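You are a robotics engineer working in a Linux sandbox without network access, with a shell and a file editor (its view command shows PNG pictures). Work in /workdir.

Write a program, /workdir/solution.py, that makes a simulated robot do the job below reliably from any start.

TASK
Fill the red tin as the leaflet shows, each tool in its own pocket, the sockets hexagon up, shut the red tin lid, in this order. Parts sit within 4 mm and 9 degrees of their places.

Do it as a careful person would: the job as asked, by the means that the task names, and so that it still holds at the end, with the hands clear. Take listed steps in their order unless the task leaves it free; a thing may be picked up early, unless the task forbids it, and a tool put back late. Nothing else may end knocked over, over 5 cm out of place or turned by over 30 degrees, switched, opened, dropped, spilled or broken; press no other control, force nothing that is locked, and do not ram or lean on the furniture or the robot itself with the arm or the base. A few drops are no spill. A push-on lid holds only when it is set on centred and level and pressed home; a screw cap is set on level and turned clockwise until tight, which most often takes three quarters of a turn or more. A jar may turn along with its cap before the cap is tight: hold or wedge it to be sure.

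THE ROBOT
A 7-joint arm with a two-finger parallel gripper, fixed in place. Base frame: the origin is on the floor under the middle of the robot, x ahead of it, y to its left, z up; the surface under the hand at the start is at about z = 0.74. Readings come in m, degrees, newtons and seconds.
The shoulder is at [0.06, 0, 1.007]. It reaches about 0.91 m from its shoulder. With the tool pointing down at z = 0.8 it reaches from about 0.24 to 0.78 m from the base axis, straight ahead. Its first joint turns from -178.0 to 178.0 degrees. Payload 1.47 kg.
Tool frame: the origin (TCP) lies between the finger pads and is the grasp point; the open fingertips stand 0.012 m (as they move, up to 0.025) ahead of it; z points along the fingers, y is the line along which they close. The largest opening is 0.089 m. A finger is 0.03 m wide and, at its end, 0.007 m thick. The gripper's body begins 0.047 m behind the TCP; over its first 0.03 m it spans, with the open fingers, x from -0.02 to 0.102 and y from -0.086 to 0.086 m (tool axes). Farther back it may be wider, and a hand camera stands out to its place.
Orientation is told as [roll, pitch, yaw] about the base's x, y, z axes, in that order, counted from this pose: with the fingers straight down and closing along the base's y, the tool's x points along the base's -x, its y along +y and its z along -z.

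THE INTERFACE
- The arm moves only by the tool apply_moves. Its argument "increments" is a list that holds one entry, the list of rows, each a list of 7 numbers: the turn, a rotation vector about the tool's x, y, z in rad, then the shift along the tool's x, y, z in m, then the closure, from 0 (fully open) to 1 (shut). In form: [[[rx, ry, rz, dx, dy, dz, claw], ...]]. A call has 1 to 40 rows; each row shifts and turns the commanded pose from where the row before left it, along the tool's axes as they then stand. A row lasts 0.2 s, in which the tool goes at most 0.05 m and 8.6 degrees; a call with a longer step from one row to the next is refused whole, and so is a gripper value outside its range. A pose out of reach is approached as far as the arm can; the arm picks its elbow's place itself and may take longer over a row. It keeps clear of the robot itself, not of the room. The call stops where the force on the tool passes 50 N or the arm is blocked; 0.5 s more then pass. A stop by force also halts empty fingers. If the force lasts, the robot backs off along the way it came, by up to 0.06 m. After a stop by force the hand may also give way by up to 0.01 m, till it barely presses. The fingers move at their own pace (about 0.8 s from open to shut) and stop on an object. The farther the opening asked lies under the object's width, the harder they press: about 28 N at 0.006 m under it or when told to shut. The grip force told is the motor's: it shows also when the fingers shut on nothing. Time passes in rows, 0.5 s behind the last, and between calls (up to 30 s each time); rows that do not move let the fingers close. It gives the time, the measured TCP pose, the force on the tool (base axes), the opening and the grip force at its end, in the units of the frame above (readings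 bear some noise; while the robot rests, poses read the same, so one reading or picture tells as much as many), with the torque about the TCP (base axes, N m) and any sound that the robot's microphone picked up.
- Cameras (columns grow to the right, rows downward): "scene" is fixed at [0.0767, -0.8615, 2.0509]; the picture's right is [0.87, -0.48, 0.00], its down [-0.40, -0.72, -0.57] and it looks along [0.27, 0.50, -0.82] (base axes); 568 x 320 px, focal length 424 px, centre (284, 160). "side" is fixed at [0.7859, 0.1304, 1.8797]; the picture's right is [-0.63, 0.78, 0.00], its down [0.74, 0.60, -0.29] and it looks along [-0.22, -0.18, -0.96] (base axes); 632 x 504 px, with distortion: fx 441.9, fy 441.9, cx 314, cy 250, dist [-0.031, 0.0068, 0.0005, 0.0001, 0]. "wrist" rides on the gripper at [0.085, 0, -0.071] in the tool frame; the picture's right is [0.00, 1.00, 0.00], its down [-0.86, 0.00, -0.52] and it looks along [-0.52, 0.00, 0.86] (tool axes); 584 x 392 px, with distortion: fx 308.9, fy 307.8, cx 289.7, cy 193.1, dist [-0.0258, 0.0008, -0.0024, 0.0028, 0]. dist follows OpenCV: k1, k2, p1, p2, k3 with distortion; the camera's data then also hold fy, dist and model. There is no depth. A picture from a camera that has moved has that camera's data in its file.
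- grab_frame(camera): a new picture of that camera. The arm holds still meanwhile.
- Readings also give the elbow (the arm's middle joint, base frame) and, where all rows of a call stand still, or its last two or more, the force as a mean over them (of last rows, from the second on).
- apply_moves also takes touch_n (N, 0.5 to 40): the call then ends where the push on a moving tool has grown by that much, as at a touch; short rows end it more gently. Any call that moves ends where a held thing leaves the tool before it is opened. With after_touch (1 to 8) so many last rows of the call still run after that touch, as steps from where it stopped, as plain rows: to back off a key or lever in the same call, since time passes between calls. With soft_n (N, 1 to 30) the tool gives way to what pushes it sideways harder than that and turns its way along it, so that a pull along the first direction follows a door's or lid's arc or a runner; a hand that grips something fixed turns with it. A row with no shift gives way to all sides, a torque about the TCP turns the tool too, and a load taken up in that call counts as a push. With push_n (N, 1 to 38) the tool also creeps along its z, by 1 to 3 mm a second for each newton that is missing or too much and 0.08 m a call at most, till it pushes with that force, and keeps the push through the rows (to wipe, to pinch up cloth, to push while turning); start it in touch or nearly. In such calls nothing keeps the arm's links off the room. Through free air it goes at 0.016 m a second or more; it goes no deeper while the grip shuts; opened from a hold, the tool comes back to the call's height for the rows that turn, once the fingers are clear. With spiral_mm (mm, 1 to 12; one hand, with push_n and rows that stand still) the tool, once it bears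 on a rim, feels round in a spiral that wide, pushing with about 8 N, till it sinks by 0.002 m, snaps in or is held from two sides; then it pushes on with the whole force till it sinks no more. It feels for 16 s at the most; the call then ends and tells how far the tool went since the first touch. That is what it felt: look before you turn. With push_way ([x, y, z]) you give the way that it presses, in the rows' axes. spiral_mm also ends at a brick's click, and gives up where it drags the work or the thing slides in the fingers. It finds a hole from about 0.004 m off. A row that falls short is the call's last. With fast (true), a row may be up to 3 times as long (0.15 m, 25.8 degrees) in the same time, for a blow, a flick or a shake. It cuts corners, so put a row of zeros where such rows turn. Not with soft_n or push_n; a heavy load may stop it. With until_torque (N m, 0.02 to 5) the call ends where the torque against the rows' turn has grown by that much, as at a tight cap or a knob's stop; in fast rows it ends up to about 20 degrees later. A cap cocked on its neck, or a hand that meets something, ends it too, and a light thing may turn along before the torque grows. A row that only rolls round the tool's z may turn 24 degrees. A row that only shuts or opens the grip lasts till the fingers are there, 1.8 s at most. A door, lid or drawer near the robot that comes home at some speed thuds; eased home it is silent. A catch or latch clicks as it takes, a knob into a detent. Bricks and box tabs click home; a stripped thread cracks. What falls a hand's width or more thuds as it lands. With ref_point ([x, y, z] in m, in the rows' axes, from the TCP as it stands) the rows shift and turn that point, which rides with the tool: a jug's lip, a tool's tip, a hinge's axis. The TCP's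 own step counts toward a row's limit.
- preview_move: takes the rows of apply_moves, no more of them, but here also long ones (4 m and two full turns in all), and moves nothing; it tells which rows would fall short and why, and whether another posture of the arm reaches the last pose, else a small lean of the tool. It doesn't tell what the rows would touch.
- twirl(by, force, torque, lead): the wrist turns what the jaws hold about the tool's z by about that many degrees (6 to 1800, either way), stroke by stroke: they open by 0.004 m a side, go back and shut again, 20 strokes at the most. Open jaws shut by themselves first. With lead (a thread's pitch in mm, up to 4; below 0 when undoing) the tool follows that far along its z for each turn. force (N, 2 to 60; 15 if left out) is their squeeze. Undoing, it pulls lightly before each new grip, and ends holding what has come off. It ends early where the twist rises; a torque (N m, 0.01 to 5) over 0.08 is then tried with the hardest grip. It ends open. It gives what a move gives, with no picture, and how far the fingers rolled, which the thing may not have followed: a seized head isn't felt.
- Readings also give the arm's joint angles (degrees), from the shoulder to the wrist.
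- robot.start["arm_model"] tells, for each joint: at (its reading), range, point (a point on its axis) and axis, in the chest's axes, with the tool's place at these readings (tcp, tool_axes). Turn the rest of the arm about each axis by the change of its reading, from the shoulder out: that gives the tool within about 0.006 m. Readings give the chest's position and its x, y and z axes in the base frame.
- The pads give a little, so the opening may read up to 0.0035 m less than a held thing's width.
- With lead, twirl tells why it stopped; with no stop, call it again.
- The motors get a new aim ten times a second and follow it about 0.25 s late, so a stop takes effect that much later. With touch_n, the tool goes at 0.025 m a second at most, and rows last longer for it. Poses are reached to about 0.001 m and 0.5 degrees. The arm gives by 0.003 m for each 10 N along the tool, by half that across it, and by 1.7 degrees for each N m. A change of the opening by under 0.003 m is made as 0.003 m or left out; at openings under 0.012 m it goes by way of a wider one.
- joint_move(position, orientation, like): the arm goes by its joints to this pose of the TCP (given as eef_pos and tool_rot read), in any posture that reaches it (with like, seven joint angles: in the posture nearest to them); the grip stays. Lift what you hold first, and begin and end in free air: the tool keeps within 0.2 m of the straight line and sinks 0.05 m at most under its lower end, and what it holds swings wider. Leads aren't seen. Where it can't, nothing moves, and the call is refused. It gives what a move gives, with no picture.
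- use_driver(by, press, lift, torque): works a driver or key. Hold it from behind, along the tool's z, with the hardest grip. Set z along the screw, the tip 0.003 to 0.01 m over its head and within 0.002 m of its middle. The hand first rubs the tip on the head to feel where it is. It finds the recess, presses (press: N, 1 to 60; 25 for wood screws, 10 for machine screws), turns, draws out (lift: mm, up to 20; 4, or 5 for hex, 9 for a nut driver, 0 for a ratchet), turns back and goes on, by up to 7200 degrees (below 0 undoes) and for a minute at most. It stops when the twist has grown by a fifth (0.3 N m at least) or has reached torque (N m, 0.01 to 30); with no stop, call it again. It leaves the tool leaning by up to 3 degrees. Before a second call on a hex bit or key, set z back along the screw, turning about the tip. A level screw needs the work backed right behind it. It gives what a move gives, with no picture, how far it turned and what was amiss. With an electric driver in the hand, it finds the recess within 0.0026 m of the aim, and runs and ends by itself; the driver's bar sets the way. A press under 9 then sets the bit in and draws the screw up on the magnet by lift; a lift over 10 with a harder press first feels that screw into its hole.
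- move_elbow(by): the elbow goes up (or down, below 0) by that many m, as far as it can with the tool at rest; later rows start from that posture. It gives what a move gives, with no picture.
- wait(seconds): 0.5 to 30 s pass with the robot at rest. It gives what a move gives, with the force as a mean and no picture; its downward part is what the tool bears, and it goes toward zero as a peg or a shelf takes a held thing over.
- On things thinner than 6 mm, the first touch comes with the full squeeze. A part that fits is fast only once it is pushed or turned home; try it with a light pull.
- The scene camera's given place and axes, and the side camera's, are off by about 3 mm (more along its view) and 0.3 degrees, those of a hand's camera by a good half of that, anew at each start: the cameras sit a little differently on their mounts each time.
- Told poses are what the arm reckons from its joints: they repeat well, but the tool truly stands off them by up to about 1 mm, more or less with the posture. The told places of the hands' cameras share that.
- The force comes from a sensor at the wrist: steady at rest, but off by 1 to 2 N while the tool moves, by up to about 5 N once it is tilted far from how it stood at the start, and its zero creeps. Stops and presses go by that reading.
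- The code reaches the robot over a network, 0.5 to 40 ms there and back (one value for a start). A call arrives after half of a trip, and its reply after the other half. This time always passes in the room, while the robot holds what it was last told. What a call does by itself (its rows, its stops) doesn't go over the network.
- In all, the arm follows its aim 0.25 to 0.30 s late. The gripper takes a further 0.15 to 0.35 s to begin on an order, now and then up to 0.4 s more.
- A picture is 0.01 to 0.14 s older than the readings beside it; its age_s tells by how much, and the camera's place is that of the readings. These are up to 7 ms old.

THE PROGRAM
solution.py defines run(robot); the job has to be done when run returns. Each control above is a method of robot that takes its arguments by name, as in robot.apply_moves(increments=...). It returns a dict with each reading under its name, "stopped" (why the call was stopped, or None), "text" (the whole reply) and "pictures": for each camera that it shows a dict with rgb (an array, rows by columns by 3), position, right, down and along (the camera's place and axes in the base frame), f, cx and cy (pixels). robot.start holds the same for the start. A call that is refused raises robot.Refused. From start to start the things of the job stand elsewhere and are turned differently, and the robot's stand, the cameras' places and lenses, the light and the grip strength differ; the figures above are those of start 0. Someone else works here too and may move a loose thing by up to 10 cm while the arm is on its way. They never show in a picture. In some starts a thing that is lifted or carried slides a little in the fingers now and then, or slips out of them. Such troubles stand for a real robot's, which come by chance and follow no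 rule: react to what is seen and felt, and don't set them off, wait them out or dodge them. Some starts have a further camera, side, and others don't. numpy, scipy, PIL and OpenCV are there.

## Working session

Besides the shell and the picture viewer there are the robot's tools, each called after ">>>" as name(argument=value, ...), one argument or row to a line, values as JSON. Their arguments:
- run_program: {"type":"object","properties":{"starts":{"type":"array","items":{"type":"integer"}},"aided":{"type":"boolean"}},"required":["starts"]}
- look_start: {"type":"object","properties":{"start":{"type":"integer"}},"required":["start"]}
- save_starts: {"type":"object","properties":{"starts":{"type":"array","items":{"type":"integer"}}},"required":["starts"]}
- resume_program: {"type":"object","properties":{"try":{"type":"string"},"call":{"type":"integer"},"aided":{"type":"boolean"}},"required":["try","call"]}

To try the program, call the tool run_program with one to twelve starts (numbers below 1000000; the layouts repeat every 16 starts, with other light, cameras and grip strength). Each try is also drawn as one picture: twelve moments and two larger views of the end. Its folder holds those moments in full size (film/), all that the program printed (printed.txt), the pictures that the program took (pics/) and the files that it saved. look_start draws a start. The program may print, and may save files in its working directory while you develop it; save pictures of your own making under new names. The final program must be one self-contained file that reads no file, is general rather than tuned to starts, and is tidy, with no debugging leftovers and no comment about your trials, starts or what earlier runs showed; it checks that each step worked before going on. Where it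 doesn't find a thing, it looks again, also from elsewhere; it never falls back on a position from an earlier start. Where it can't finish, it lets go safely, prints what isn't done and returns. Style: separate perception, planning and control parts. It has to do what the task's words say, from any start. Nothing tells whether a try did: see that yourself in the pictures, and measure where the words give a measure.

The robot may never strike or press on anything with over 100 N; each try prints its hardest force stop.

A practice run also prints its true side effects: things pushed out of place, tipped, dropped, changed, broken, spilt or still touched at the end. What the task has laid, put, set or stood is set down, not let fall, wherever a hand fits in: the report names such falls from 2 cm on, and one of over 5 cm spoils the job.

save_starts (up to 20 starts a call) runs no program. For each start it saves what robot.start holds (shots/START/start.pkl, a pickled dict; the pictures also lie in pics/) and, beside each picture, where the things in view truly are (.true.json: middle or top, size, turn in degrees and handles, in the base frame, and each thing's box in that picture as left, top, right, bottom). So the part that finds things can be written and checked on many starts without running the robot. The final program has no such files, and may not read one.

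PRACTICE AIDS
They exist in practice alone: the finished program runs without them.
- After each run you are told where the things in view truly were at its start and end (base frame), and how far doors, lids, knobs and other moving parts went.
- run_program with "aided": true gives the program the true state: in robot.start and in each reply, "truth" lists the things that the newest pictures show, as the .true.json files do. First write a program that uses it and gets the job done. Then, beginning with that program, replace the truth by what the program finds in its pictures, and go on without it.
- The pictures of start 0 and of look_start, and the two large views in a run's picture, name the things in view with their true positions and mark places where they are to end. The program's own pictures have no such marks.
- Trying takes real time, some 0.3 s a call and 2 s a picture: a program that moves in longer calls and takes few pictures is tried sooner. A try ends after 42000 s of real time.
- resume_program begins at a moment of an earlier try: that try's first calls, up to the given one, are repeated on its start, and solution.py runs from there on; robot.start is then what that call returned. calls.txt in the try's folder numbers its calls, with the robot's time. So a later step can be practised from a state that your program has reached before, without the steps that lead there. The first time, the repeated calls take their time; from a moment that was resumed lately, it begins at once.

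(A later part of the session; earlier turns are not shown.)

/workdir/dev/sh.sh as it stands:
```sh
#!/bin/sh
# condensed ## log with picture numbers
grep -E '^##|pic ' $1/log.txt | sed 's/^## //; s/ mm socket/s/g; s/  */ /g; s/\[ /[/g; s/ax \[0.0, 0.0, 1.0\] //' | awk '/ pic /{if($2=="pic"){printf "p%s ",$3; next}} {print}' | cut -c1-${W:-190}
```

```bash
cd /workdir; W=170 dev/sh.sh runs/028_start147 | head -150; ls runs/028_start147
```

```text
p1 p2 p3 p4 p5 p6 calibrate mount [-1.5 -0.1 1. 1.3 0.9 2. ] tin [555.1 -181.1 770.4] misfit 0.10 
feel_foam 0.7698306184391236 
calibrate mount [-1.5 -0.4 1.5 1.1 1. 2.1] tin [555.2 -181.1 769.8] misfit 0.10 
p7 p8 p9 p10 p11 p12 p13 p14 p15 p16 p17 p18 p19 p20 survey 18 loose, 19 missing, rough: large rat[26 -199]; long exte[12 -295]; small rat[14 -252]; 19 mm soc[-136 145]; 
p21 p22 p23 p24 study 4 views 19s [-134.7 144.7 -16.5] ax [-0.99, -0.13, -0.01] 
p25 p26 p27 study 3 views 13s [-30.8 178.4 -2.3] 16.5/0.1 16.5/0.1 16.5/0.1 
p28 p29 p30 study 3 views 15s [83.1 211.3 -2.3] 18.9/0.2 18.9/0.1 19.1/0.1 
p31 p32 p33 study 3 views 17s [-133.9 259.4 -14.3] 21.5/0.5 21.5/0.1 21.3/0.4 
p34 p35 p36 study 3 views 22s [192.3 269.7 -2.3] 27.4/0.6 27.6/0.4 27.2/0.5 
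p37 p38 p39 study 3 views 14s [-47.4 277.9 -2.3] 17.6/0.1 17.8/0.1 17.6/0.1 
p40 p41 p42 study 3 views 12s [196.3 369.8 -14.3] 15.5/0.1 15.7/0.1 15.7/0.1 
p43 p44 p45 study 3 views 10s [-73.4 392. -14.3] 13.5/0.1 13.5/0.1 13.1/0.1 
p46 p47 p48 p49 study 4 views short extension [-14.3 -370.5 -13.2] ax [-0.22, -0.95, -0.21] 
p50 p51 p52 p53 study 4 views long extension [11.7 -294.6 -4.8] ax [-1.0, 0.0, -0.01] 
p54 p55 p56 p57 study 4 views small ratchet [14.1 -252.3 -4.3] ax [1.0, 0.0, 0.0] 
p58 p59 p60 p61 study 4 views large ratchet [25.5 -199.7 -5.6] ax [1.0, -0.0, -0.01] 
p62 p63 p64 study 3 views red bit [136.5 184.8 -0.3] 
p65 p66 p67 study 3 views red bit [136.8 214.5 -0.3] 
p68 p69 p70 study 3 views red bit [137. 244.3 -0.3] 
p71 p72 p73 study 3 views red bit [137.1 274.5 -0.3] 
p74 p75 p76 study 3 views red bit [137.1 304.7 -0.3] 
p77 p78 p79 study 3 views red bit [136.9 334.4 -0.3] 
p80 p81 p82 p83 p84 p85 p86 p87 p88 p89 p90 p91 p92 p93 survey 21 loose, 19 missing, rough: 19 mm soc[-147 91]; 11 mm soc[103 163]; 11 mm soc[65 -63] (7s)
p94 p95 p96 study 3 views NOTHING at [64.5 -63.2 15. ] 
p97 p98 p99 p100 study 4 views 19s [-147.3 92.1 -16.6] ax [-0.91, -0.42, 0.0] 
p101 p102 p103 study 3 views 11s [103.7 163.7 -2.3] 14.4/0.3 14.6/0.1 14.6/0.1 
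plan_step VIA 19s pick [-173. 0. -0.] place [90. 0. 0.] w 26.1 o 38.1 goal [-150. 0. -16.2] 
p104 confirm REFUTED 19s [-134.7 144.7 -16.5] ax [-0.99, -0.13, -0.01] 
SETBACK 22mmsocke the tool is no longer where it was seen call 256 pic 104 ['pick_up', 'carry_out', 'put_away', '_put2']
p105 p106 p107 p108 study 4 views NOTHING at [-134.7 144.7 -16.5] 
plan_step VIA 19s pick [-155. -0. 0.] place [90. 0. 0.] w 26.1 o 38.1 goal [-150. 40. -16.2] 
p109 confirm 19s [-147.3 92.1 -16.6] ax [-0.91, -0.42, 0.0] 
lower short -1.0 
p110 p111 p112 p113 study 4 views 19s [-146.7 40.6 -16.7] ax [0.0, 1.0, 0.0] 
plan_step VIA 19s pick [-90. -38. 0.] place [-135. 52. 0.] w 26.2 o 38.2 goal [-150. -100. -14.3] 
p114 confirm 19s [-146.7 40.6 -16.7] ax [0.0, 1.0, 0.0] 
lower short 1.7 
p115 p116 p117 study 3 views 19s [-150.4 -100.2 -14.3] 23.8/0.6 23.6/0.1 24.0/1.2 
plan_step SEAT 22s pick [-150. 12. 0.] place [-180. 12. 0.] w 29.8 o 41.8 goal [57.9 119.7 3. ] 
p118 confirm 22s [192.8 270.2 -2.3] 28.4/3.1 
p119 relocate_tin [0.3 0.5 0.2] 
lower short 10.0 
lower short -1.0 
p120 p121 in_its_seat checkseat 22s [57.9 119.7 3. ] 
plan_step SEAT 19s pick [90. 0. 0.] place [90. 0. 0.] w 26.2 o 38.2 goal [57.9 81.9 3. ] 
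p122 confirm 19s [-150.6 -100.7 -14.3] 24.0/0.1 
p123 relocate_tin [0.1 0.3 0.1] 
lower short 11.2 
lower short 10.7 
lower short 0.0 
p124 p125 in_its_seat checkseat 19s [57.9 81.9 3. ] 
plan_step SEAT 17s pick [90. 0. 0.] place [90. 0. 0.] w 23.8 o 35.8 goal [57.9 47.2 3. ] 
p126 confirm 17s [-134. 259.3 -14.3] 21.6/0.1 
p127 relocate_tin [0.3 -0.3 0. ] 
lower short -0.0 
p128 p129 in_its_seat checkseat 17s [57.9 47.2 3. ] 
plan_step SEAT 15s pick [90. 0. 0.] place [90. 0. 0.] w 21.5 o 33.5 goal [57.9 14.9 3. ] 
p130 confirm 15s [83.1 211.8 -2.3] 19.2/0.1 
p131 relocate_tin [0.1 0.2 -0. ] 
lower short -0.5 
p132 p133 in_its_seat checkseat 15s [57.9 14.9 3. ] 
plan_step SEAT 14s pick [90. 0. 0.] place [90. 0. 0.] w 20.2 o 32.2 goal [57.9 -15.6 3. ] 
p134 confirm 14s [-47.1 277.7 -2.3] 17.8/0.1 
p135 relocate_tin [0.2 -0.3 -0.1] 
lower short -0.1 
p136 p137 in_its_seat checkseat 14s [57.9 -15.6 3. ] 
plan_step SEAT 13s pick [75. 0. 0.] place [90. 0. 0.] w 18.9 o 30.9 goal [57.9 -44.8 3. ] 
p138 confirm 13s [-31.1 178.7 -2.3] 16.5/0.1 
p139 relocate_tin [-0.1 -0.1 -0.2] 
lower short -0.0 
p140 p141 in_its_seat checkseat 13s [57.9 -44.8 3. ] 
plan_step SEAT 12s pick [75. -6. -0.] place [90. -6. -0.] w 17.9 o 29.9 goal [57.9 -72.8 3. ] 
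p142 confirm 12s [196.3 369.6 -14.3] 15.7/0.1 
p143 relocate_tin [0.2 -0.4 0.1] 
lower short -0.9 
p144 p145 in_its_seat checkseat 12s [57.9 -72.8 3. ] 
plan_step VIA 11s pick [-75. -10. 0.] place [-75. -10. 0.] w 17.1 o 29.1 goal [70. 200. -2.3] 
p146 confirm 11s [104.2 164.7 -2.3] 14.7/0.3 
lower short -0.2 
p147 p148 p149 study 3 views 11s [69.2 198.9 -2.3] 14.3/0.2 14.5/0.1 14.5/0.1 
plan_step SEAT 11s pick [90. 0. 0.] place [90. 0. 0.] w 17.1 o 29.1 goal [57.9 -100.1 3. ] 
p150 confirm 11s [69.6 199.5 -2.3] 14.6/0.1 
p151 relocate_tin [0.5 -0.3 0.1] 
lower short 10.9 
lower short -0.2 
p152 p153 in_its_seat checkseat 11s [57.9 -100.1 3. ] 
plan_step SEAT 10s pick [105. 0. 0.] place [90. 0. 0.] w 16.3 o 28.3 goal [57.9 -126.4 3. ] 
p154 confirm 10s [-73. 391.3 -14.3] 13.4/0.1 
p155 relocate_tin [-0.2 -0.2 -0. ] 
lower short -0.3 
p156 p157 in_its_seat checkseat 10s [57.9 -126.4 3. ] 
plan_step SEAT red bit pick [-90. 0. 0.] place [-90. 0. 0.] w 6.8 o 18.8 goal [16. -78. 5.] 
p158 confirm red bit [136.8 214.5 -0.3] 
p159 relocate_tin [-0.2 -0.1 0.2] 
lower short 4.5 
p160 p161 in_its_seat checkseat red bit [16. -78. 5.] 
plan_step SEAT yellow bit pick [90. 0. 0.] place [90. 0. 0.] w 6.8 o 18.8 goal [16. -102. 5.] 
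p162 confirm red bit [136.9 334.4 -0.3] 
p163 relocate_tin [-0. -0.5 0.2] 
lower short -0.8 
p164 p165 in_its_seat checkseat yellow bit [16. -102. 5.] 
plan_step SEAT green bit pick [-90. 0. 0.] place [-90. 0. 0.] w 6.8 o 18.8 goal [16. -126. 5.] 
p166 confirm red bit [137. 244.3 -0.3] 
p167 relocate_tin [-0.2 -0.1 0.3] 
lower short 8.8 
lower short -1.0 
p168 p169 in_its_seat checkseat green bit [16. -126. 5.] 
plan_step SEAT blue bit pick [-90. -6. 0.] place [-90. -6. -0.] w 6.8 o 18.8 goal [-16. -78. 5.] 
p170 confirm red bit [136.5 184.8 -0.3] 
p171 relocate_tin [-0.2 0.1 0.4] 
lower short 8.8 
lower short -1.1 
p172 p173 in_its_seat checkseat blue bit [-16. -78. 5.] 
plan_step SEAT orange bit pick [90. 0. 0.] place [90. 0. 0.] w 6.8 o 18.8 goal [-16. -102. 5.] 
p174 confirm red bit [137.1 274.5 -0.3] 
p175 relocate_tin [0.1 -0.5 -0.1] 
lower short -0.4 
p176 p177 in_its_seat checkseat orange bit [-16. -102. 5.] 
plan_step SEAT white bit pick [90. 0. 0.] place [90. 0. 0.] w 6.8 o 18.8 goal [-16. -126. 5.] 
p178 confirm red bit [137.1 304.7 -0.3] 
p179 relocate_tin [-0.3 -0.5 0.2] 
lower short -0.7 
p180 p181 in_its_seat checkseat white bit [-16. -126. 5.] 
plan_step SEAT large ratchet pick [180. -0. 0.] place [90. 0. 0.] w 15.0 o 27.0 goal [14.1 43.4 -1. ] 
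p182 confirm large ratchet [25.5 -199.7 -5.6] ax [1.0, -0.0, -0.01] 
p183 relocate_tin [-1.3 -2.3 -0.6] 
lower short 0.0 
p184 p185 in_its_seat checkseat large ratchet [14.1 43.4 -1. ] ax [0.0, -1.0, 0.0] 
plan_step SEAT small ratchet pick [-180. 0. 0.] place [-90. 0. 0.] w 12.0 o 24.0 goal [-20.1 63.6 -1. ] 
p186 confirm small ratchet [14.1 -252.3 -4.3] ax [1.0, 0.0, 0.0] 
p187 relocate_tin [-1.4 -2.9 0. ] 
lower short 0.0 
p188 p189 in_its_seat checkseat small ratchet [-20.1 63.6 -1. ] ax [-0.0, 1.0, 0.0] 
plan_step SEAT long extension pick [180. 0. 0.] place [90. 0. 0.] w 11.2 o 23.2 goal [-51.9 59.8 -0.3] 
p190 confirm long extension [11.7 -294.6 -4.8] ax [-1.0, 0.0, -0.01] 
p191 relocate_tin [-1.6 -2.3 -0.3] 
lower short -0.9 
p192 p193 in_its_seat checkseat long extension [-51.9 59.8 -0.3] ax [-0.0, 1.0, 0.0] 
plan_step VIA short extension pick [-105. 0. 10.] place [88. -12. 10.] w 17.3 o 29.3 goal [-150. -280. -20.6] 
p194 confirm short extension [-14.3 -370.5 -13.2] ax [-0.22, -0.95, -0.21] 
lower short -0.8 
p195 p196 p197 p198 study 4 views short extension [-149.2 -278.8 -21.4] ax [-0.0, 1.0, 0.04] 
plan_step SEAT short extension pick [90. -2. -0.] place [90. 0. 0.] w 11.2 o 23.2 goal [-51.9 -79.5 4.7] 
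p199 confirm short extension [-149.2 -278.8 -21.4] ax [-0.0, 1.0, 0.04] 
p200 relocate_tin [-1.2 -2.5 -0.3] 
lower short -0.0 
p201 p202 in_its_seat checkseat short extension [-51.9 -79.5 -0.3] ax [-0.0, 1.0, 0.0] 
p203 p204 in_its_seat NOTSEATED checktin 14s [57.9 -15.6 3. ] 
p205 p206 in_its_seat NOTSEATED checkseat 14s [57.9 -15.6 3. ] 
in_its_seat NOTSEATED checktin 13s [57.9 -44.8 3. ] 
001_none_getbearings.pkl
002_none_getbearings.pkl
003_none_getbearings.pkl
004_none_getbearings.pkl
005_none_getbearings.pkl
006_none_getbearings.pkl
007_22mmsocke_survey.pkl
008_22mmsocke_survey.pkl
009_22mmsocke_survey.pkl
010_22mmsocke_survey.pkl
011_22mmsocke_survey.pkl
012_22mmsocke_survey.pkl
013_22mmsocke_survey.pkl
014_22mmsocke_survey.pkl
015_22mmsocke_survey.pkl
016_22mmsocke_survey.pkl
017_22mmsocke_survey.pkl
018_22mmsocke_survey.pkl
019_22mmsocke_survey.pkl
020_22mmsocke_survey.pkl
021_22mmsocke_study.pkl
022_22mmsocke_study.pkl
023_22mmsocke_study.pkl
024_22mmsocke_study.pkl
025_22mmsocke_study.pkl
026_22mmsocke_study.pkl
027_22mmsocke_study.pkl
028_22mmsocke_study.pkl
029_22mmsocke_study.pkl
030_22mmsocke_study.pkl
031_22mmsocke_study.pkl
032_22mmsocke_study.pkl
033_22mmsocke_study.pkl
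034_22mmsocke_study.pkl
035_22mmsocke_study.pkl
036_22mmsocke_study.pkl
037_22mmsocke_study.pkl
038_22mmsocke_study.pkl
039_22mmsocke_study.pkl
040_22mmsocke_study.pkl
041_22mmsocke_study.pkl
042_22mmsocke_study.pkl
043_22mmsocke_study.pkl
044_22mmsocke_study.pkl
045_22mmsocke_study.pkl
046_22mmsocke_study.pkl
047_22mmsocke_study.pkl
048_22mmsocke_study.pkl
049_22mmsocke_study.pkl
050_22mmsocke_study.pkl
051_22mmsocke_study.pkl
052_22mmsocke_study.pkl
053_22mmsocke_study.pkl
054_22mmsocke_study.pkl
055_22mmsocke_study.pkl
056_22mmsocke_study.pkl
057_22mmsocke_study.pkl
058_22mmsocke_study.pkl
059_22mmsocke_study.pkl
060_22mmsocke_study.pkl
061_22mmsocke_study.pkl
062_22mmsocke_study.pkl
063_22mmsocke_study.pkl
064_22mmsocke_study.pkl
065_22mmsocke_study.pkl
066_22mmsocke_study.pkl
067_22mmsocke_study.pkl
068_22mmsocke_study.pkl
069_22mmsocke_study.pkl
070_22mmsocke_study.pkl
071_22mmsocke_study.pkl
072_22mmsocke_study.pkl
073_22mmsocke_study.pkl
074_22mmsocke_study.pkl
075_22mmsocke_study.pkl
076_22mmsocke_study.pkl
077_22mmsocke_study.pkl
078_22mmsocke_study.pkl
079_22mmsocke_study.pkl
080_22mmsocke_survey.pkl
081_22mmsocke_survey.pkl
082_22mmsocke_survey.pkl
083_22mmsocke_survey.pkl
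084_22mmsocke_survey.pkl
085_22mmsocke_survey.pkl
086_22mmsocke_survey.pkl
087_22mmsocke_survey.pkl
088_22mmsocke_survey.pkl
089_22mmsocke_survey.pkl
090_22mmsocke_survey.pkl
091_22mmsocke_survey.pkl
092_22mmsocke_survey.pkl
093_22mmsocke_survey.pkl
094_22mmsocke_study.pkl
095_22mmsocke_study.pkl
096_22mmsocke_study.pkl
097_22mmsocke_study.pkl
098_22mmsocke_study.pkl
099_22mmsocke_study.pkl
100_22mmsocke_study.pkl
101_22mmsocke_study.pkl
102_22mmsocke_study.pkl
103_22mmsocke_study.pkl
104_22mmsocke_pickup.pkl
105_22mmsocke_study.pkl
106_22mmsocke_study.pkl
107_22mmsocke_study.pkl
108_22mmsocke_study.pkl
109_22mmsocke_pickup.pkl
110_22mmsocke_study.pkl
111_22mmsocke_study.pkl
112_22mmsocke_study.pkl
113_22mmsocke_study.pkl
114_22mmsocke_pickup.pkl
115_22mmsocke_study.pkl
116_22mmsocke_study.pkl
117_22mmsocke_study.pkl
118_22mmsocke_pickup.pkl
119_22mmsocke_insert.pkl
120_22mmsocke_checkseat.pkl
121_22mmsocke_checkseat.pkl
122_19mmsocke_pickup.pkl
123_19mmsocke_insert.pkl
124_19mmsocke_checkseat.pkl
125_19mmsocke_checkseat.pkl
126_17mmsocke_pickup.pkl
127_17mmsocke_insert.pkl
128_17mmsocke_checkseat.pkl
129_17mmsocke_checkseat.pkl
130_15mmsocke_pickup.pkl
131_15mmsocke_insert.pkl
132_15mmsocke_checkseat.pkl
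133_15mmsocke_checkseat.pkl
134_14mmsocke_pickup.pkl
135_14mmsocke_insert.pkl
136_14mmsocke_checkseat.pkl
137_14mmsocke_checkseat.pkl
138_13mmsocke_pickup.pkl
139_13mmsocke_insert.pkl
140_13mmsocke_checkseat.pkl
141_13mmsocke_checkseat.pkl
142_12mmsocke_pickup.pkl
143_12mmsocke_insert.pkl
144_12mmsocke_checkseat.pkl
145_12mmsocke_checkseat.pkl
146_11mmsocke_pickup.pkl
147_11mmsocke_study.pkl
148_11mmsocke_study.pkl
149_11mmsocke_study.pkl
150_11mmsocke_pickup.pkl
151_11mmsocke_insert.pkl
152_11mmsocke_checkseat.pkl
153_11mmsocke_checkseat.pkl
154_10mmsocke_pickup.pkl
155_10mmsocke_insert.pkl
156_10mmsocke_checkseat.pkl
157_10mmsocke_checkseat.pkl
158_redbit_pickup.pkl
159_redbit_insert.pkl
160_redbit_checkseat.pkl
161_redbit_checkseat.pkl
162_yellowbit_pickup.pkl
163_yellowbit_insert.pkl
164_yellowbit_checkseat.pkl
165_yellowbit_checkseat.pkl
166_greenbit_pickup.pkl
167_greenbit_insert.pkl
168_greenbit_checkseat.pkl
169_greenbit_checkseat.pkl
170_bluebit_pickup.pkl
171_bluebit_insert.pkl
172_bluebit_checkseat.pkl
173_bluebit_checkseat.pkl
174_orangebit_pickup.pkl
175_orangebit_insert.pkl
176_orangebit_checkseat.pkl
177_orangebit_checkseat.pkl
178_whitebit_pickup.pkl
179_whitebit_insert.pkl
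180_whitebit_checkseat.pkl
181_whitebit_checkseat.pkl
182_largeratc_pickup.pkl
183_largeratc_insert.pkl
184_largeratc_checkseat.pkl
185_largeratc_checkseat.pkl
186_smallratc_pickup.pkl
187_smallratc_insert.pkl
188_smallratc_checkseat.pkl
189_smallratc_checkseat.pkl
190_longexten_pickup.pkl
191_longexten_insert.pkl
192_longexten_checkseat.pkl
193_longexten_checkseat.pkl
194_shortexte_pickup.pkl
195_shortexte_study.pkl
196_shortexte_study.pkl
197_shortexte_study.pkl
198_shortexte_study.pkl
199_shortexte_pickup.pkl
200_shortexte_insert.pkl
201_shortexte_checkseat.pkl
202_shortexte_checkseat.pkl
203_shortexte_checktin.pkl
204_shortexte_checktin.pkl
205_shortexte_checkseat.pkl
206_shortexte_checkseat.pkl
207_shortexte_checkseat.pkl
208_shortexte_checkseat.pkl
209_shortexte_checkseat.pkl
210_shortexte_checkseat.pkl
211_shortexte_checktin.pkl
212_shortexte_checktin.pkl
213_14mmsocke_survey.pkl
214_14mmsocke_survey.pkl
215_14mmsocke_survey.pkl
216_14mmsocke_survey.pkl
217_14mmsocke_survey.pkl
218_14mmsocke_survey.pkl
219_14mmsocke_survey.pkl
220_14mmsocke_survey.pkl
221_14mmsocke_survey.pkl
222_14mmsocke_survey.pkl
223_14mmsocke_survey.pkl
224_14mmsocke_survey.pkl
225_14mmsocke_survey.pkl
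226_14mmsocke_survey.pkl
227_14mmsocke_study.pkl
228_14mmsocke_study.pkl
229_14mmsocke_study.pkl
230_14mmsocke_study.pkl
231_14mmsocke_study.pkl
232_14mmsocke_study.pkl
233_14mmsocke_pickup.pkl
234_14mmsocke_study.pkl
235_14mmsocke_study.pkl
236_14mmsocke_study.pkl
237_14mmsocke_pickup.pkl
238_14mmsocke_study.pkl
239_14mmsocke_study.pkl
240_14mmsocke_study.pkl
241_14mmsocke_pickup.pkl
242_14mmsocke_study.pkl
243_14mmsocke_study.pkl
244_14mmsocke_study.pkl
245_14mmsocke_survey.pkl
246_14mmsocke_survey.pkl
247_14mmsocke_survey.pkl
248_14mmsocke_survey.pkl
249_14mmsocke_survey.pkl
250_14mmsocke_survey.pkl
251_14mmsocke_survey.pkl
252_14mmsocke_survey.pkl
253_14mmsocke_survey.pkl
254_14mmsocke_survey.pkl
255_14mmsocke_survey.pkl
256_14mmsocke_survey.pkl
257_14mmsocke_survey.pkl
258_14mmsocke_survey.pkl
259_14mmsocke_study.pkl
260_14mmsocke_study.pkl
261_14mmsocke_study.pkl
262_14mmsocke_pickup.pkl
263_14mmsocke_study.pkl
264_14mmsocke_study.pkl
265_14mmsocke_study.pkl
266_14mmsocke_study.pkl
267_14mmsocke_pickup.pkl
268_14mmsocke_study.pkl
269_14mmsocke_study.pkl
270_14mmsocke_study.pkl
271_14mmsocke_pickup.pkl
272_14mmsocke_insert.pkl
273_14mmsocke_checkseat.pkl
274_14mmsocke_checkseat.pkl
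275_14mmsocke_survey.pkl
276_14mmsocke_survey.pkl
277_14mmsocke_survey.pkl
278_14mmsocke_survey.pkl
279_14mmsocke_survey.pkl
280_14mmsocke_survey.pkl
281_14mmsocke_survey.pkl
282_14mmsocke_survey.pkl
283_14mmsocke_survey.pkl
284_14mmsocke_survey.pkl
285_14mmsocke_survey.pkl
286_14mmsocke_survey.pkl
287_14mmsocke_survey.pkl
288_14mmsocke_survey.pkl
289_14mmsocke_study.pkl
290_14mmsocke_study.pkl
291_14mmsocke_study.pkl
292_14mmsocke_pickup.pkl
293_14mmsocke_study.pkl
294_14mmsocke_study.pkl
295_14mmsocke_study.pkl
296_14mmsocke_pickup.pkl
297_14mmsocke_insert.pkl
298_14mmsocke_checkseat.pkl
299_14mmsocke_checkseat.pkl
300_11mmsocke_pickup.pkl
301_11mmsocke_insert.pkl
302_11mmsocke_checkseat.pkl
303_11mmsocke_checkseat.pkl
304_11mmsocke_checktin.pkl
305_11mmsocke_checktin.pkl
306_11mmsocke_checkseat.pkl
307_11mmsocke_checkseat.pkl
308_11mmsocke_checktin.pkl
309_11mmsocke_checktin.pkl
310_11mmsocke_shutlid.pkl
311_11mmsocke_shutlid.pkl
312_11mmsocke_shutlid.pkl
cal.pickle
calls.txt
film
film.png
log.txt
pics
printed.txt
solution.py
```

```bash
cd /workdir; cat src/t_lid.py src/r_arm.py; cat dev/spy.py
```

```text
# ======================================================================================
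# Control: the lid
# ======================================================================================

PRESS_SPOT = np.array([-140 * MM, 0, LID_DEPTH])        # in the lid's frame
LID_BALANCED, LID_AJAR = 80.0, 4.0


def see_lid(job, expected):
    """The lid's angle from a look from above: the expected one, unless the picture clearly says otherwise."""
    job.go(Pose(job.tin.point((-0.1, 0, 0.3)), job.tin.R @ attitude(180, 25)), job.scene(lid_angle=expected), FULL_OPENING)
    seen = lid_angle(job.arm.look(), job.tin)
    return expected if abs(seen - expected) < 6 else seen


def swing_lid(job, start, end):
    """Take the lid by the edges of its tab and swing it. False if the tab isn't there."""
    arm, tools = job.arm, lid_swing(job.tin, start, end)
    if tools is None:
        raise Setback("the lid is out of reach")
    job.go(tools[0], job.scene(lid_angle=start), TAB_WIDTH + 10 * MM)
    if arm.feel(tools[1], 4, 4 * MM) < 3 * MM:
        arm.set_opening(0)
    holding = abs(arm.opening - TAB_WIDTH) < 4 * MM
    if holding:
        arm.send(tools[2:-1] + [tools[-2]], soft_n=5)
    arm.set_opening(TAB_WIDTH + 10 * MM)
    arm.shift(tools[-1].p - tools[-2].p if holding else tools[0].p - tools[1].p)
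    return holding


def press_lid(job, latched):
    """Press the lid down with the closed fingers, harder each time, until it has clicked and stays down."""
    arm, clicks = job.arm, job.arm.clicks
    home = Pose(lid_frame(job.tin, 0).point(PRESS_SPOT) + UP * fingertip_reach(0), job.tin.R @ attitude(180))
    job.go(home.moved(UP * 0.07), job.scene(lid_angle=15), 0)
    for force in (10, 22, 38):
        arm.feel(home.moved(-UP * 0.025), force)
        arm.shift(UP * 0.015)
        arm.feel(home.moved(-UP * 5 * MM), 2, 1.5 * MM)
        down = abs(arm.pose.p[2] - home.p[2]) < 1.8 * MM
        if down and (latched or arm.clicks > clicks):
            break
    arm.shift(UP * 0.12)
    return down


def shut_lid(job):
    """Swing the lid over, ease it down with a second grip, and press it home."""
    angle, clicks = LID_OPEN, job.arm.clicks
    for miss in (0, 0, 0, 2, -2, 4, -4):
        angle = see_lid(job, angle)
        if angle < 15:
            return press_lid(job, job.arm.clicks > clicks)
        end = LID_BALANCED if angle > 95 else LID_AJAR
        with suppress(Setback):
            angle = end if swing_lid(job, angle + miss, end) else angle
    return False


def run(robot):
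    job, shut = Job(robot), False
    try:
        job.get_bearings()
        job.fill()
        shut = not job.missing and shut_lid(job)
    except (Setback, robot.Refused) as trouble:
        print(f"Stopped: {trouble}")
        if job.bench is not None:
            job.let_go()
    if job.missing:
        print("Not in the tin: " + ", ".join(kind.name for kind in job.missing))
    if not shut:
        print("The lid is not shut.")
# ======================================================================================
# Control: the arm
# ======================================================================================

class Setback(Exception):
    """A step did not work; the job looks again and goes on from what it finds."""


class Arm:
    """Moves the tool through poses in the base frame and keeps track of the commanded pose."""

    def __init__(self, robot):
        self.robot, self.reading = robot, robot.start
        self.aim, self.claw = self.pose, 1 - self.opening / FULL_OPENING
        self.mount = np.zeros(6)
        self.clicks = 0

    @property
    def pose(self):
        roll, pitch, yaw = self.reading["tool_rot"]
        return Pose(np.array(self.reading["eef_pos"], float), attitude(yaw, pitch, roll))

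    @property
    def opening(self):
        return self.reading["gripper_width"]

    def look(self):
        return View(self.robot.grab_frame(camera="wrist")["pictures"]["wrist"], self.opening, self.mount)

    def send(self, poses, **options):
        """Run through the poses, one a row. False if the robot stopped on the way."""
        rows, last = [], self.aim
        for pose in poses:
            step, last = last.inverse() @ pose, pose
            rows.append([*Rotation.from_matrix(step.R).as_rotvec().tolist(), *step.p.tolist(), float(self.claw)])
        for first in range(0, len(rows), 40):
            self.reading = self.robot.apply_moves(increments=[rows[first:first + 40]], **options)
            self.clicks += "click" in str(self.reading.get("heard"))
            if self.reading["stopped"]:
                self.aim = self.pose
                return False
        off = last.inverse() @ self.pose
        if np.linalg.norm(off.p) > 3 * MM or Rotation.from_matrix(off.R).magnitude() > np.radians(1.2):
            self.aim = self.pose
        elif np.linalg.norm(last.p - self.aim.p) > 2 * MM:
            self.aim = last.moved((self.pose.p - last.p) / 2)
        else:
            self.aim = last
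        return np.linalg.norm(off.p) < 6 * MM

    def travel(self, waypoints, step=0.035, opening=None):
        """Go through free air, pausing at each corner so that it is not cut, and come out with that opening."""
        poses, last = [], self.aim
        if opening is not None and abs(opening - self.opening) > 2 * MM:
            self.travel(waypoints[:1], step)
            self.set_opening(opening)
            waypoints, last = waypoints[1:], self.aim
        for point in waypoints:
            leg = between(last, point, step)
            if np.linalg.norm(point.p - last.p) > 0.2 * MM or not np.allclose(point.R, last.R, atol=1e-3):
                poses += leg + [point]
            last = point
        if not self.send(poses + [last]):
            raise Setback(f"the arm fell short of its way ({self.reading['stopped'] or 'out of reach'})")

    def shift(self, by, step=0.012):
        self.travel([self.aim.moved(by)], step)

    def feel(self, target, force=3.0, step=3 * MM):
        """Move straight to a pose until something is touched. Returns how much of the way was left."""
        start, way = self.aim, unit(target.p - self.aim.p)
        if self.send(between(start, target, step), touch_n=force):
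            return 0.0
        return max((target.p - self.pose.p) @ way, 0.0)

    def set_opening(self, opening):
        self.claw = float(np.clip(1 - opening / FULL_OPENING, 0, 1))
        self.send([self.aim])

    def unwind(self, tool):
        """Go to a pose in free air by the joints, into the plain posture with the elbow up."""
        yaw, pitch, roll = angles_of(tool.R)
        self.reading = self.robot.joint_move(position=tool.p.tolist(), orientation=[roll, pitch, yaw],
                                             like=posture([tool])[0][0].tolist())
        self.aim = self.pose if self.reading["stopped"] else tool

    @property
    def swivel(self):
        """How far the elbow has swung aside."""
        return abs(self.reading["joint angles"][2])

    def raise_elbow(self):
        self.reading = self.robot.move_elbow(by=0.2)
        self.aim = self.pose




# ---- development wrapper
import pickle,sys,inspect,time as _time
np.set_printoptions(precision=1,suppress=True,linewidth=200)
PIC_LIMIT=600
LOG=open('log.txt','w'); SPY=[None]
NUM={'twenty-two':22,'nineteen':19,'seventeen':17,'fifteen':15,'fourteen':14,'thirteen':13,'twelve':12,'eleven':11,'ten':10}
def kind_of(name):
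    w=name.split()
    if 'leaflet' in name: return None
    if 'socket' in name: return next(k for k in SOCKETS if int(k.name[:2])==NUM[w[0]])
    if w[-1]=='bit': return next(k for k in BITS if k.colour==w[0])
    if w[-1]=='ratchet': return RATCHETS[w[0]=='small']
    if w[-1]=='extension': return EXTENSIONS[w[0]=='short']
def say(*a): print('##',*a,file=LOG); LOG.flush()
def where():
    names=[f.function for f in inspect.stack(0)]
    return next((n for n in ('check_seat','check_tin','study','survey','pick_up','insert','get_bearings','shut_lid') if n in names),'other').replace('_','')
class Spy:
    def __init__(s,robot):
        s.r=robot; s.start=robot.start; s.Refused=robot.Refused; s.truth={}; s.n=0; s.last=robot.start; s.take(robot.start); s.calls=0; s.kind='none'; s.job=None
    def take(s,d):
        for t in d.get('truth') or []: s.truth[t['name']]=dict(t,seen=s.n)
    def __getattr__(s,name):
        def call(**kw):
            if s.n>=PIC_LIMIT: raise Stop()
            d=getattr(s.r,name)(**kw); s.calls+=1
            if name=='grab_frame':
                s.n+=1; s.take(d); p=dict(d['pictures'][kw['camera']]); p.update(truth=dict(s.truth),n=s.n,width=s.last['gripper_width'],eef_pos=s.last['eef_pos'],tool_rot=s.last['tool_rot'],call=s.calls)
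                j=s.job; p['parts']=[(q.kind.name,q.pose.p,q.pose.x) for q in j.parts()]; p['held']=j.held and (j.held.kind.name,j.held.pose.p,j.held.pose.x)
                tag=s.kind+'_'+where(); pickle.dump(p,open(f'{s.n:03d}_{tag}.pkl','wb')); print(s.calls,'pic',s.n,tag,file=LOG)
            else:
                s.last=d
                extra={k:v for k,v in d.items() if k not in ('stopped','text','time','eef_pos','tool_rot','contact_force','wrist_torque','gripper_width','grip_force','joint angles','elbow','chest position','chest axes','truth','pictures','arm_model','mean force') and not k.startswith('joints allow')}
                print(s.calls,name[:5],len(kw.get('increments',[[]])[0]),{k:v for k,v in kw.items() if k not in('increments','position','orientation','like')} or '','t',d['time'],d['eef_pos'],d['tool_rot'],'F',d['contact_force'],'w',d['gripper_width'],d['grip_force'],np.round(d['joint angles']).astype(int).tolist(),(d['stopped'] or '')[:70],extra or '',file=LOG)
            LOG.flush()
            return d
        return call
def _desc(p):
    j=SPY[0].job; s='%s %s ax %s'%(p.kind.name,j.tin.local(p.pose.p)*1e3,np.round(p.pose.x,2).tolist())
    T=[(np.linalg.norm(np.array(t['centre'])-p.pose.p),n,t) for n,t in SPY[0].truth.items() if kind_of(n)]
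    if T:
        _,n,t=min(T,key=lambda x:x[0]); s+=' | true %s e %s yaw %s tilt %s'%(kind_of(n).name,(p.pose.p-t['centre'])*1e3,t['yaw'],t['tilt'])
    return s
def _after(owner,name,report):
    inner=getattr(owner,name) if owner else globals()[name]
    def outer(*a,**k):
        t=_time.process_time(); r=inner(*a,**k)
        try: line=report(r,*a)
        except Exception as e: line='REPORT FAILED %r'%e
        if line: say(name,line,'(%.0fs)'%(_time.process_time()-t) if _time.process_time()-t>4 else '')
        return r
    setattr(owner,name,outer) if owner else globals().__setitem__(name,outer)
def _setback(s,*a): Exception.__init__(s,*a); say('SETBACK',SPY[0].kind,*a,'call',SPY[0].calls,'pic',SPY[0].n,[f.function for f in inspect.stack(0)[1:5]])
Setback.__init__=_setback
_put=Job.put_away
def _put2(s,k): SPY[0].kind=k.name.replace(' ','')[:9]; _put(s,k)
Job.put_away=_put2
def _dump(r,s):
    b=s.bench; pickle.dump((s.arm.mount,b.tin.p,b.tin.R,b.wood,b.tints,[(f.frame.p,f.frame.R,f.half) for f in b.fittings]),open('cal.pickle','wb'))
    return '%d loose, %d missing, rough: %s'%(len(s.loose),len(s.missing),'; '.join(x.part.kind.name[:9]+str(np.round(s.tin.local(x.part.pose.p)[:2]*1e3).astype(int)) for x in s.loose if not x.studied))
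_after(Job,'survey',_dump)
_after(None,'calibrate',lambda r,*a:'mount %s tin %s misfit %.2f'%(r[0]*1e3,r[1].p*1e3,r[2]))
_after(Job,'feel_foam',lambda r,*a:str(r))
_after(None,'study',lambda r,v,b,place,*a:'%d views '%len(v)+('NOTHING at %s'%(b.tin.local(place)*1e3) if r is None else _desc(r.part)+' '+' '.join('%.1f/%.1f'%(d*1e3,w**-.5*1e3) for d,w in r.rings)))
_after(None,'confirm',lambda r,v,b,s,*a:('' if r else 'REFUTED ')+_desc(s.part)+' '+' '.join('%.1f/%.1f'%(d*1e3,w**-.5*1e3) for d,w in s.rings[-1:]))
_after(None,'plan_step',lambda r,sc,st,p,*a:'NOPLAN '+_desc(p) if r is None else '%s %s pick %s place %s w %.1f o %.1f goal %s'%('SEAT' if r.to_seat else 'VIA',p.kind.name,angles_of(r.pick.R).round(),angles_of(r.place.R).round(),r.width*1e3,r.opening*1e3,sc.tin.local(r.goal.p)*1e3))
_after(Job,'lower',lambda r,*a:'short %.1f'%(r*1e3))
_after(None,'relocate_tin',lambda r,v,t,*a:str((r.p-t.p)*1e3))
_after(None,'in_its_seat',lambda r,v,b,k,*a:('' if r else 'NOTSEATED ')+where()+' '+_desc(Part(k,b.tin@k.seat)))
_after(None,'lid_angle',lambda r,*a:str(r)); _after(None,'swing_lid',lambda r,*a:str(r)); _after(None,'press_lid',lambda r,*a:str(r))
_init=Job.__init__
def _init2(s,r): _init(s,r); SPY[0].job=s
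Job.__init__=_init2
_run=run
class Stop(BaseException): pass
def run(robot):
    SPY[0]=Spy(robot)
    try: _run(SPY[0])
    except Stop: say('CUT OFF')
    except Exception:
        import traceback; say('CRASH',traceback.format_exc()[-900:].replace('\n',' | '))
    say('CPU',round(_time.process_time())); say('END',SPY[0].calls,'calls',SPY[0].n,'pics',SPY[0].last['time'],'s')
_after(None,'plan_drag',lambda r,sc,st,p,*a:'NODRAG '+_desc(p) if r is None else 'DRAG %s tool %s pull %s'%(_desc(p),angles_of(r[0].R).round(),r[1]*1e3))
```

```bash
cd /workdir; awk '/pic 179/{f=1} f{print} /pic 184/{exit}' runs/028_start147/log.txt | cut -c1-200; for d in runs/028* runs/027* runs/024*; do echo $d $(grep '## relocate_tin' $d/log.txt | sed 's/.*\[//; s/\].*//' | awk '{m=sqrt($1*$1+$2*$2); if(m>M)M=m} END{print M}'); done
```

```text
624 pic 179 whitebit_insert
## relocate_tin [-0.3 -0.5  0.2] 
625 apply 3  t 1222.5 [0.5393, -0.3085, 0.8135] [0.2, 0.1, 90.0] F [1.1, 0.0, 0.2] w 0.0072 23.2 [-29, 30, -5, 103, 3, 47, 56]  
626 apply 8 {'touch_n': 3.0} t 1224.8 [0.5397, -0.3085, 0.7987] [0.2, 0.1, 90.0] F [1.3, -0.1, 0.9] w 0.0072 22.5 [-29, 31, -5, 103, 3, 46, 55] stopped in row 8: the force on the tool changed by as mu
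## lower short -0.7 
627 apply 1  t 1226.2 [0.5397, -0.3084, 0.7988] [0.2, 0.1, 90.0] F [1.4, -0.1, 0.4] w 0.0106 0.1 [-29, 31, -5, 103, 3, 46, 55]  
628 apply 5  t 1227.8 [0.5394, -0.3083, 0.8336] [0.2, 0.1, 90.0] F [1.0, 0.1, 0.0] w 0.0106 0.0 [-28, 28, -5, 102, 3, 50, 56]  
629 apply 1  t 1228.5 [0.5393, -0.3083, 0.8334] [0.2, 0.1, 90.0] F [1.0, 0.0, 0.1] w 0.0106 0.1 [-28, 28, -5, 102, 3, 50, 56]  
630 apply 1  t 1230.3 [0.5393, -0.3083, 0.8334] [0.2, 0.1, 90.0] F [1.0, 0.1, 0.0] w 0.0885 0.1 [-28, 28, -5, 102, 3, 50, 56]  
631 apply 9  t 1232.6 [0.5288, -0.3065, 0.8582] [0.0, 0.0, 45.0] F [1.1, 0.1, 0.1] w 0.0885 0.1 [-21, 24, -14, 104, 7, 52, 97]  
632 pic 180 whitebit_checkseat
633 apply 12  t 1235.6 [0.5717, -0.2195, 0.8186] [-0.3, 49.9, 59.9] F [0.9, 0.2, -0.1] w 0.0885 0.1 [11, 45, -23, 90, -32, 71, 128]  
634 pic 181 whitebit_checkseat
## in_its_seat checkseat white bit [ -16. -126.    5.] ax [0.0, 0.0, 1.0] 
## plan_step SEAT large ratchet pick [180.  -0.   0.] place [90.  0.  0.] w 15.0 o 27.0 goal [14.1 43.4 -1. ] 
635 apply 1  t 1236.6 [0.5716, -0.2196, 0.8187] [-0.3, 49.8, 59.9] F [0.9, 0.3, -0.1] w 0.0885 0.0 [11, 45, -23, 90, -32, 71, 128]  
636 apply 1  t 1238.1 [0.5716, -0.2196, 0.8187] [-0.3, 49.8, 59.9] F [0.9, 0.3, 0.0] w 0.0274 0.0 [11, 45, -23, 90, -32, 71, 128]  
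637 apply 27  t 1244.1 [0.56, -0.381, 0.817] [-0.3, -0.2, 179.8] F [0.8, 0.3, 0.3] w 0.0274 0.0 [-54, 42, 22, 84, -17, 57, -27]  
638 pic 182 largeratc_pickup
## confirm large ratchet [  25.5 -199.7   -5.6] ax [1.0, -0.0, -0.01]  
639 apply 9 {'touch_n': 3.0} t 1246.8 [0.5606, -0.3805, 0.7838] [-0.3, -0.2, 179.8] F [1.1, 0.0, 0.5] w 0.0274 0.0 [-54, 46, 22, 85, -20, 54, -26]  
640 apply 1  t 1248.2 [0.5599, -0.3818, 0.784] [-0.3, -0.2, 179.8] F [0.8, -0.3, 0.6] w 0.0148 22.7 [-54, 46, 22, 85, -20, 54, -26]  
641 apply 5  t 1249.7 [0.5603, -0.3805, 0.8133] [-0.3, -0.4, 179.8] F [0.9, 0.1, -2.3] w 0.0148 22.6 [-54, 43, 23, 84, -18, 57, -27]  
642 apply 22  t 1254.7 [0.5695, -0.1174, 0.8099] [0.0, -0.2, 89.9] F [1.2, 0.3, -2.2] w 0.0148 22.8 [-30, 23, 18, 115, -10, 43, 84]  
643 pic 183 largeratc_insert
## relocate_tin [-1.3 -2.3 -0.6] 
644 apply 3  t 1255.9 [0.5674, -0.1193, 0.801] [0.1, -0.2, 89.9] F [0.8, 0.0, -2.3] w 0.0148 23.6 [-30, 24, 17, 116, -10, 42, 84]  
645 apply 8 {'touch_n': 3.0} t 1258.1 [0.568, -0.1194, 0.788] [0.1, -0.1, 89.9] F [0.8, 0.0, -2.1] w 0.0148 22.5 [-29, 26, 16, 116, -11, 40, 84] stopped in row 8: the force on the tool changed by as m
## lower short 0.0 
646 apply 1  t 1259.3 [0.5676, -0.1195, 0.7883] [0.1, -0.1, 89.9] F [-1.0, 0.0, 0.6] w 0.0186 0.1 [-29, 26, 16, 116, -11, 40, 84]  
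647 apply 5  t 1260.8 [0.5674, -0.1192, 0.8229] [0.1, -0.1, 89.9] F [1.1, 0.0, -0.2] w 0.0194 0.1 [-30, 22, 17, 115, -9, 44, 83]  
648 apply 1  t 1261.6 [0.5673, -0.1192, 0.8228] [0.1, -0.1, 89.9] F [1.1, -0.1, -0.2] w 0.0194 0.1 [-30, 22, 17, 115, -9, 44, 83]  
649 apply 1  t 1263.2 [0.5673, -0.1192, 0.8228] [0.1, -0.1, 89.9] F [1.2, -0.1, -0.2] w 0.0889 0.1 [-30, 22, 17, 115, -9, 44, 83]  
650 apply 9  t 1265.5 [0.5468, -0.1472, 0.8776] [-0.2, -0.3, 45.1] F [1.0, 0.1, 0.2] w 0.0889 0.0 [-26, 13, 10, 116, -3, 50, 120]  
651 pic 184 largeratc_checkseat
runs/028_start144 0.806226
runs/028_start145 0.894427
runs/028_start146 1.0198
runs/028_start147 3.22025
runs/028_start148 0.848528
runs/028_start149 0.640312
runs/028_start150 0.948683
runs/028_start151 0.806226
runs/027_start136 0.707107
runs/027_start137 0.761577
runs/027_start138 0.860233
runs/027_start139 0.921954
runs/027_start140 0.905539
runs/027_start141 0.447214
runs/027_start142 0.943398
runs/027_start143 0.824621
runs/024_start128 0.67082
runs/024_start129 1.34536
runs/024_start130 0.632456
runs/024_start131 1.07703
runs/024_start132 0.781025
runs/024_start133 0.806226
runs/024_start134 0.848528
runs/024_start135 1
```

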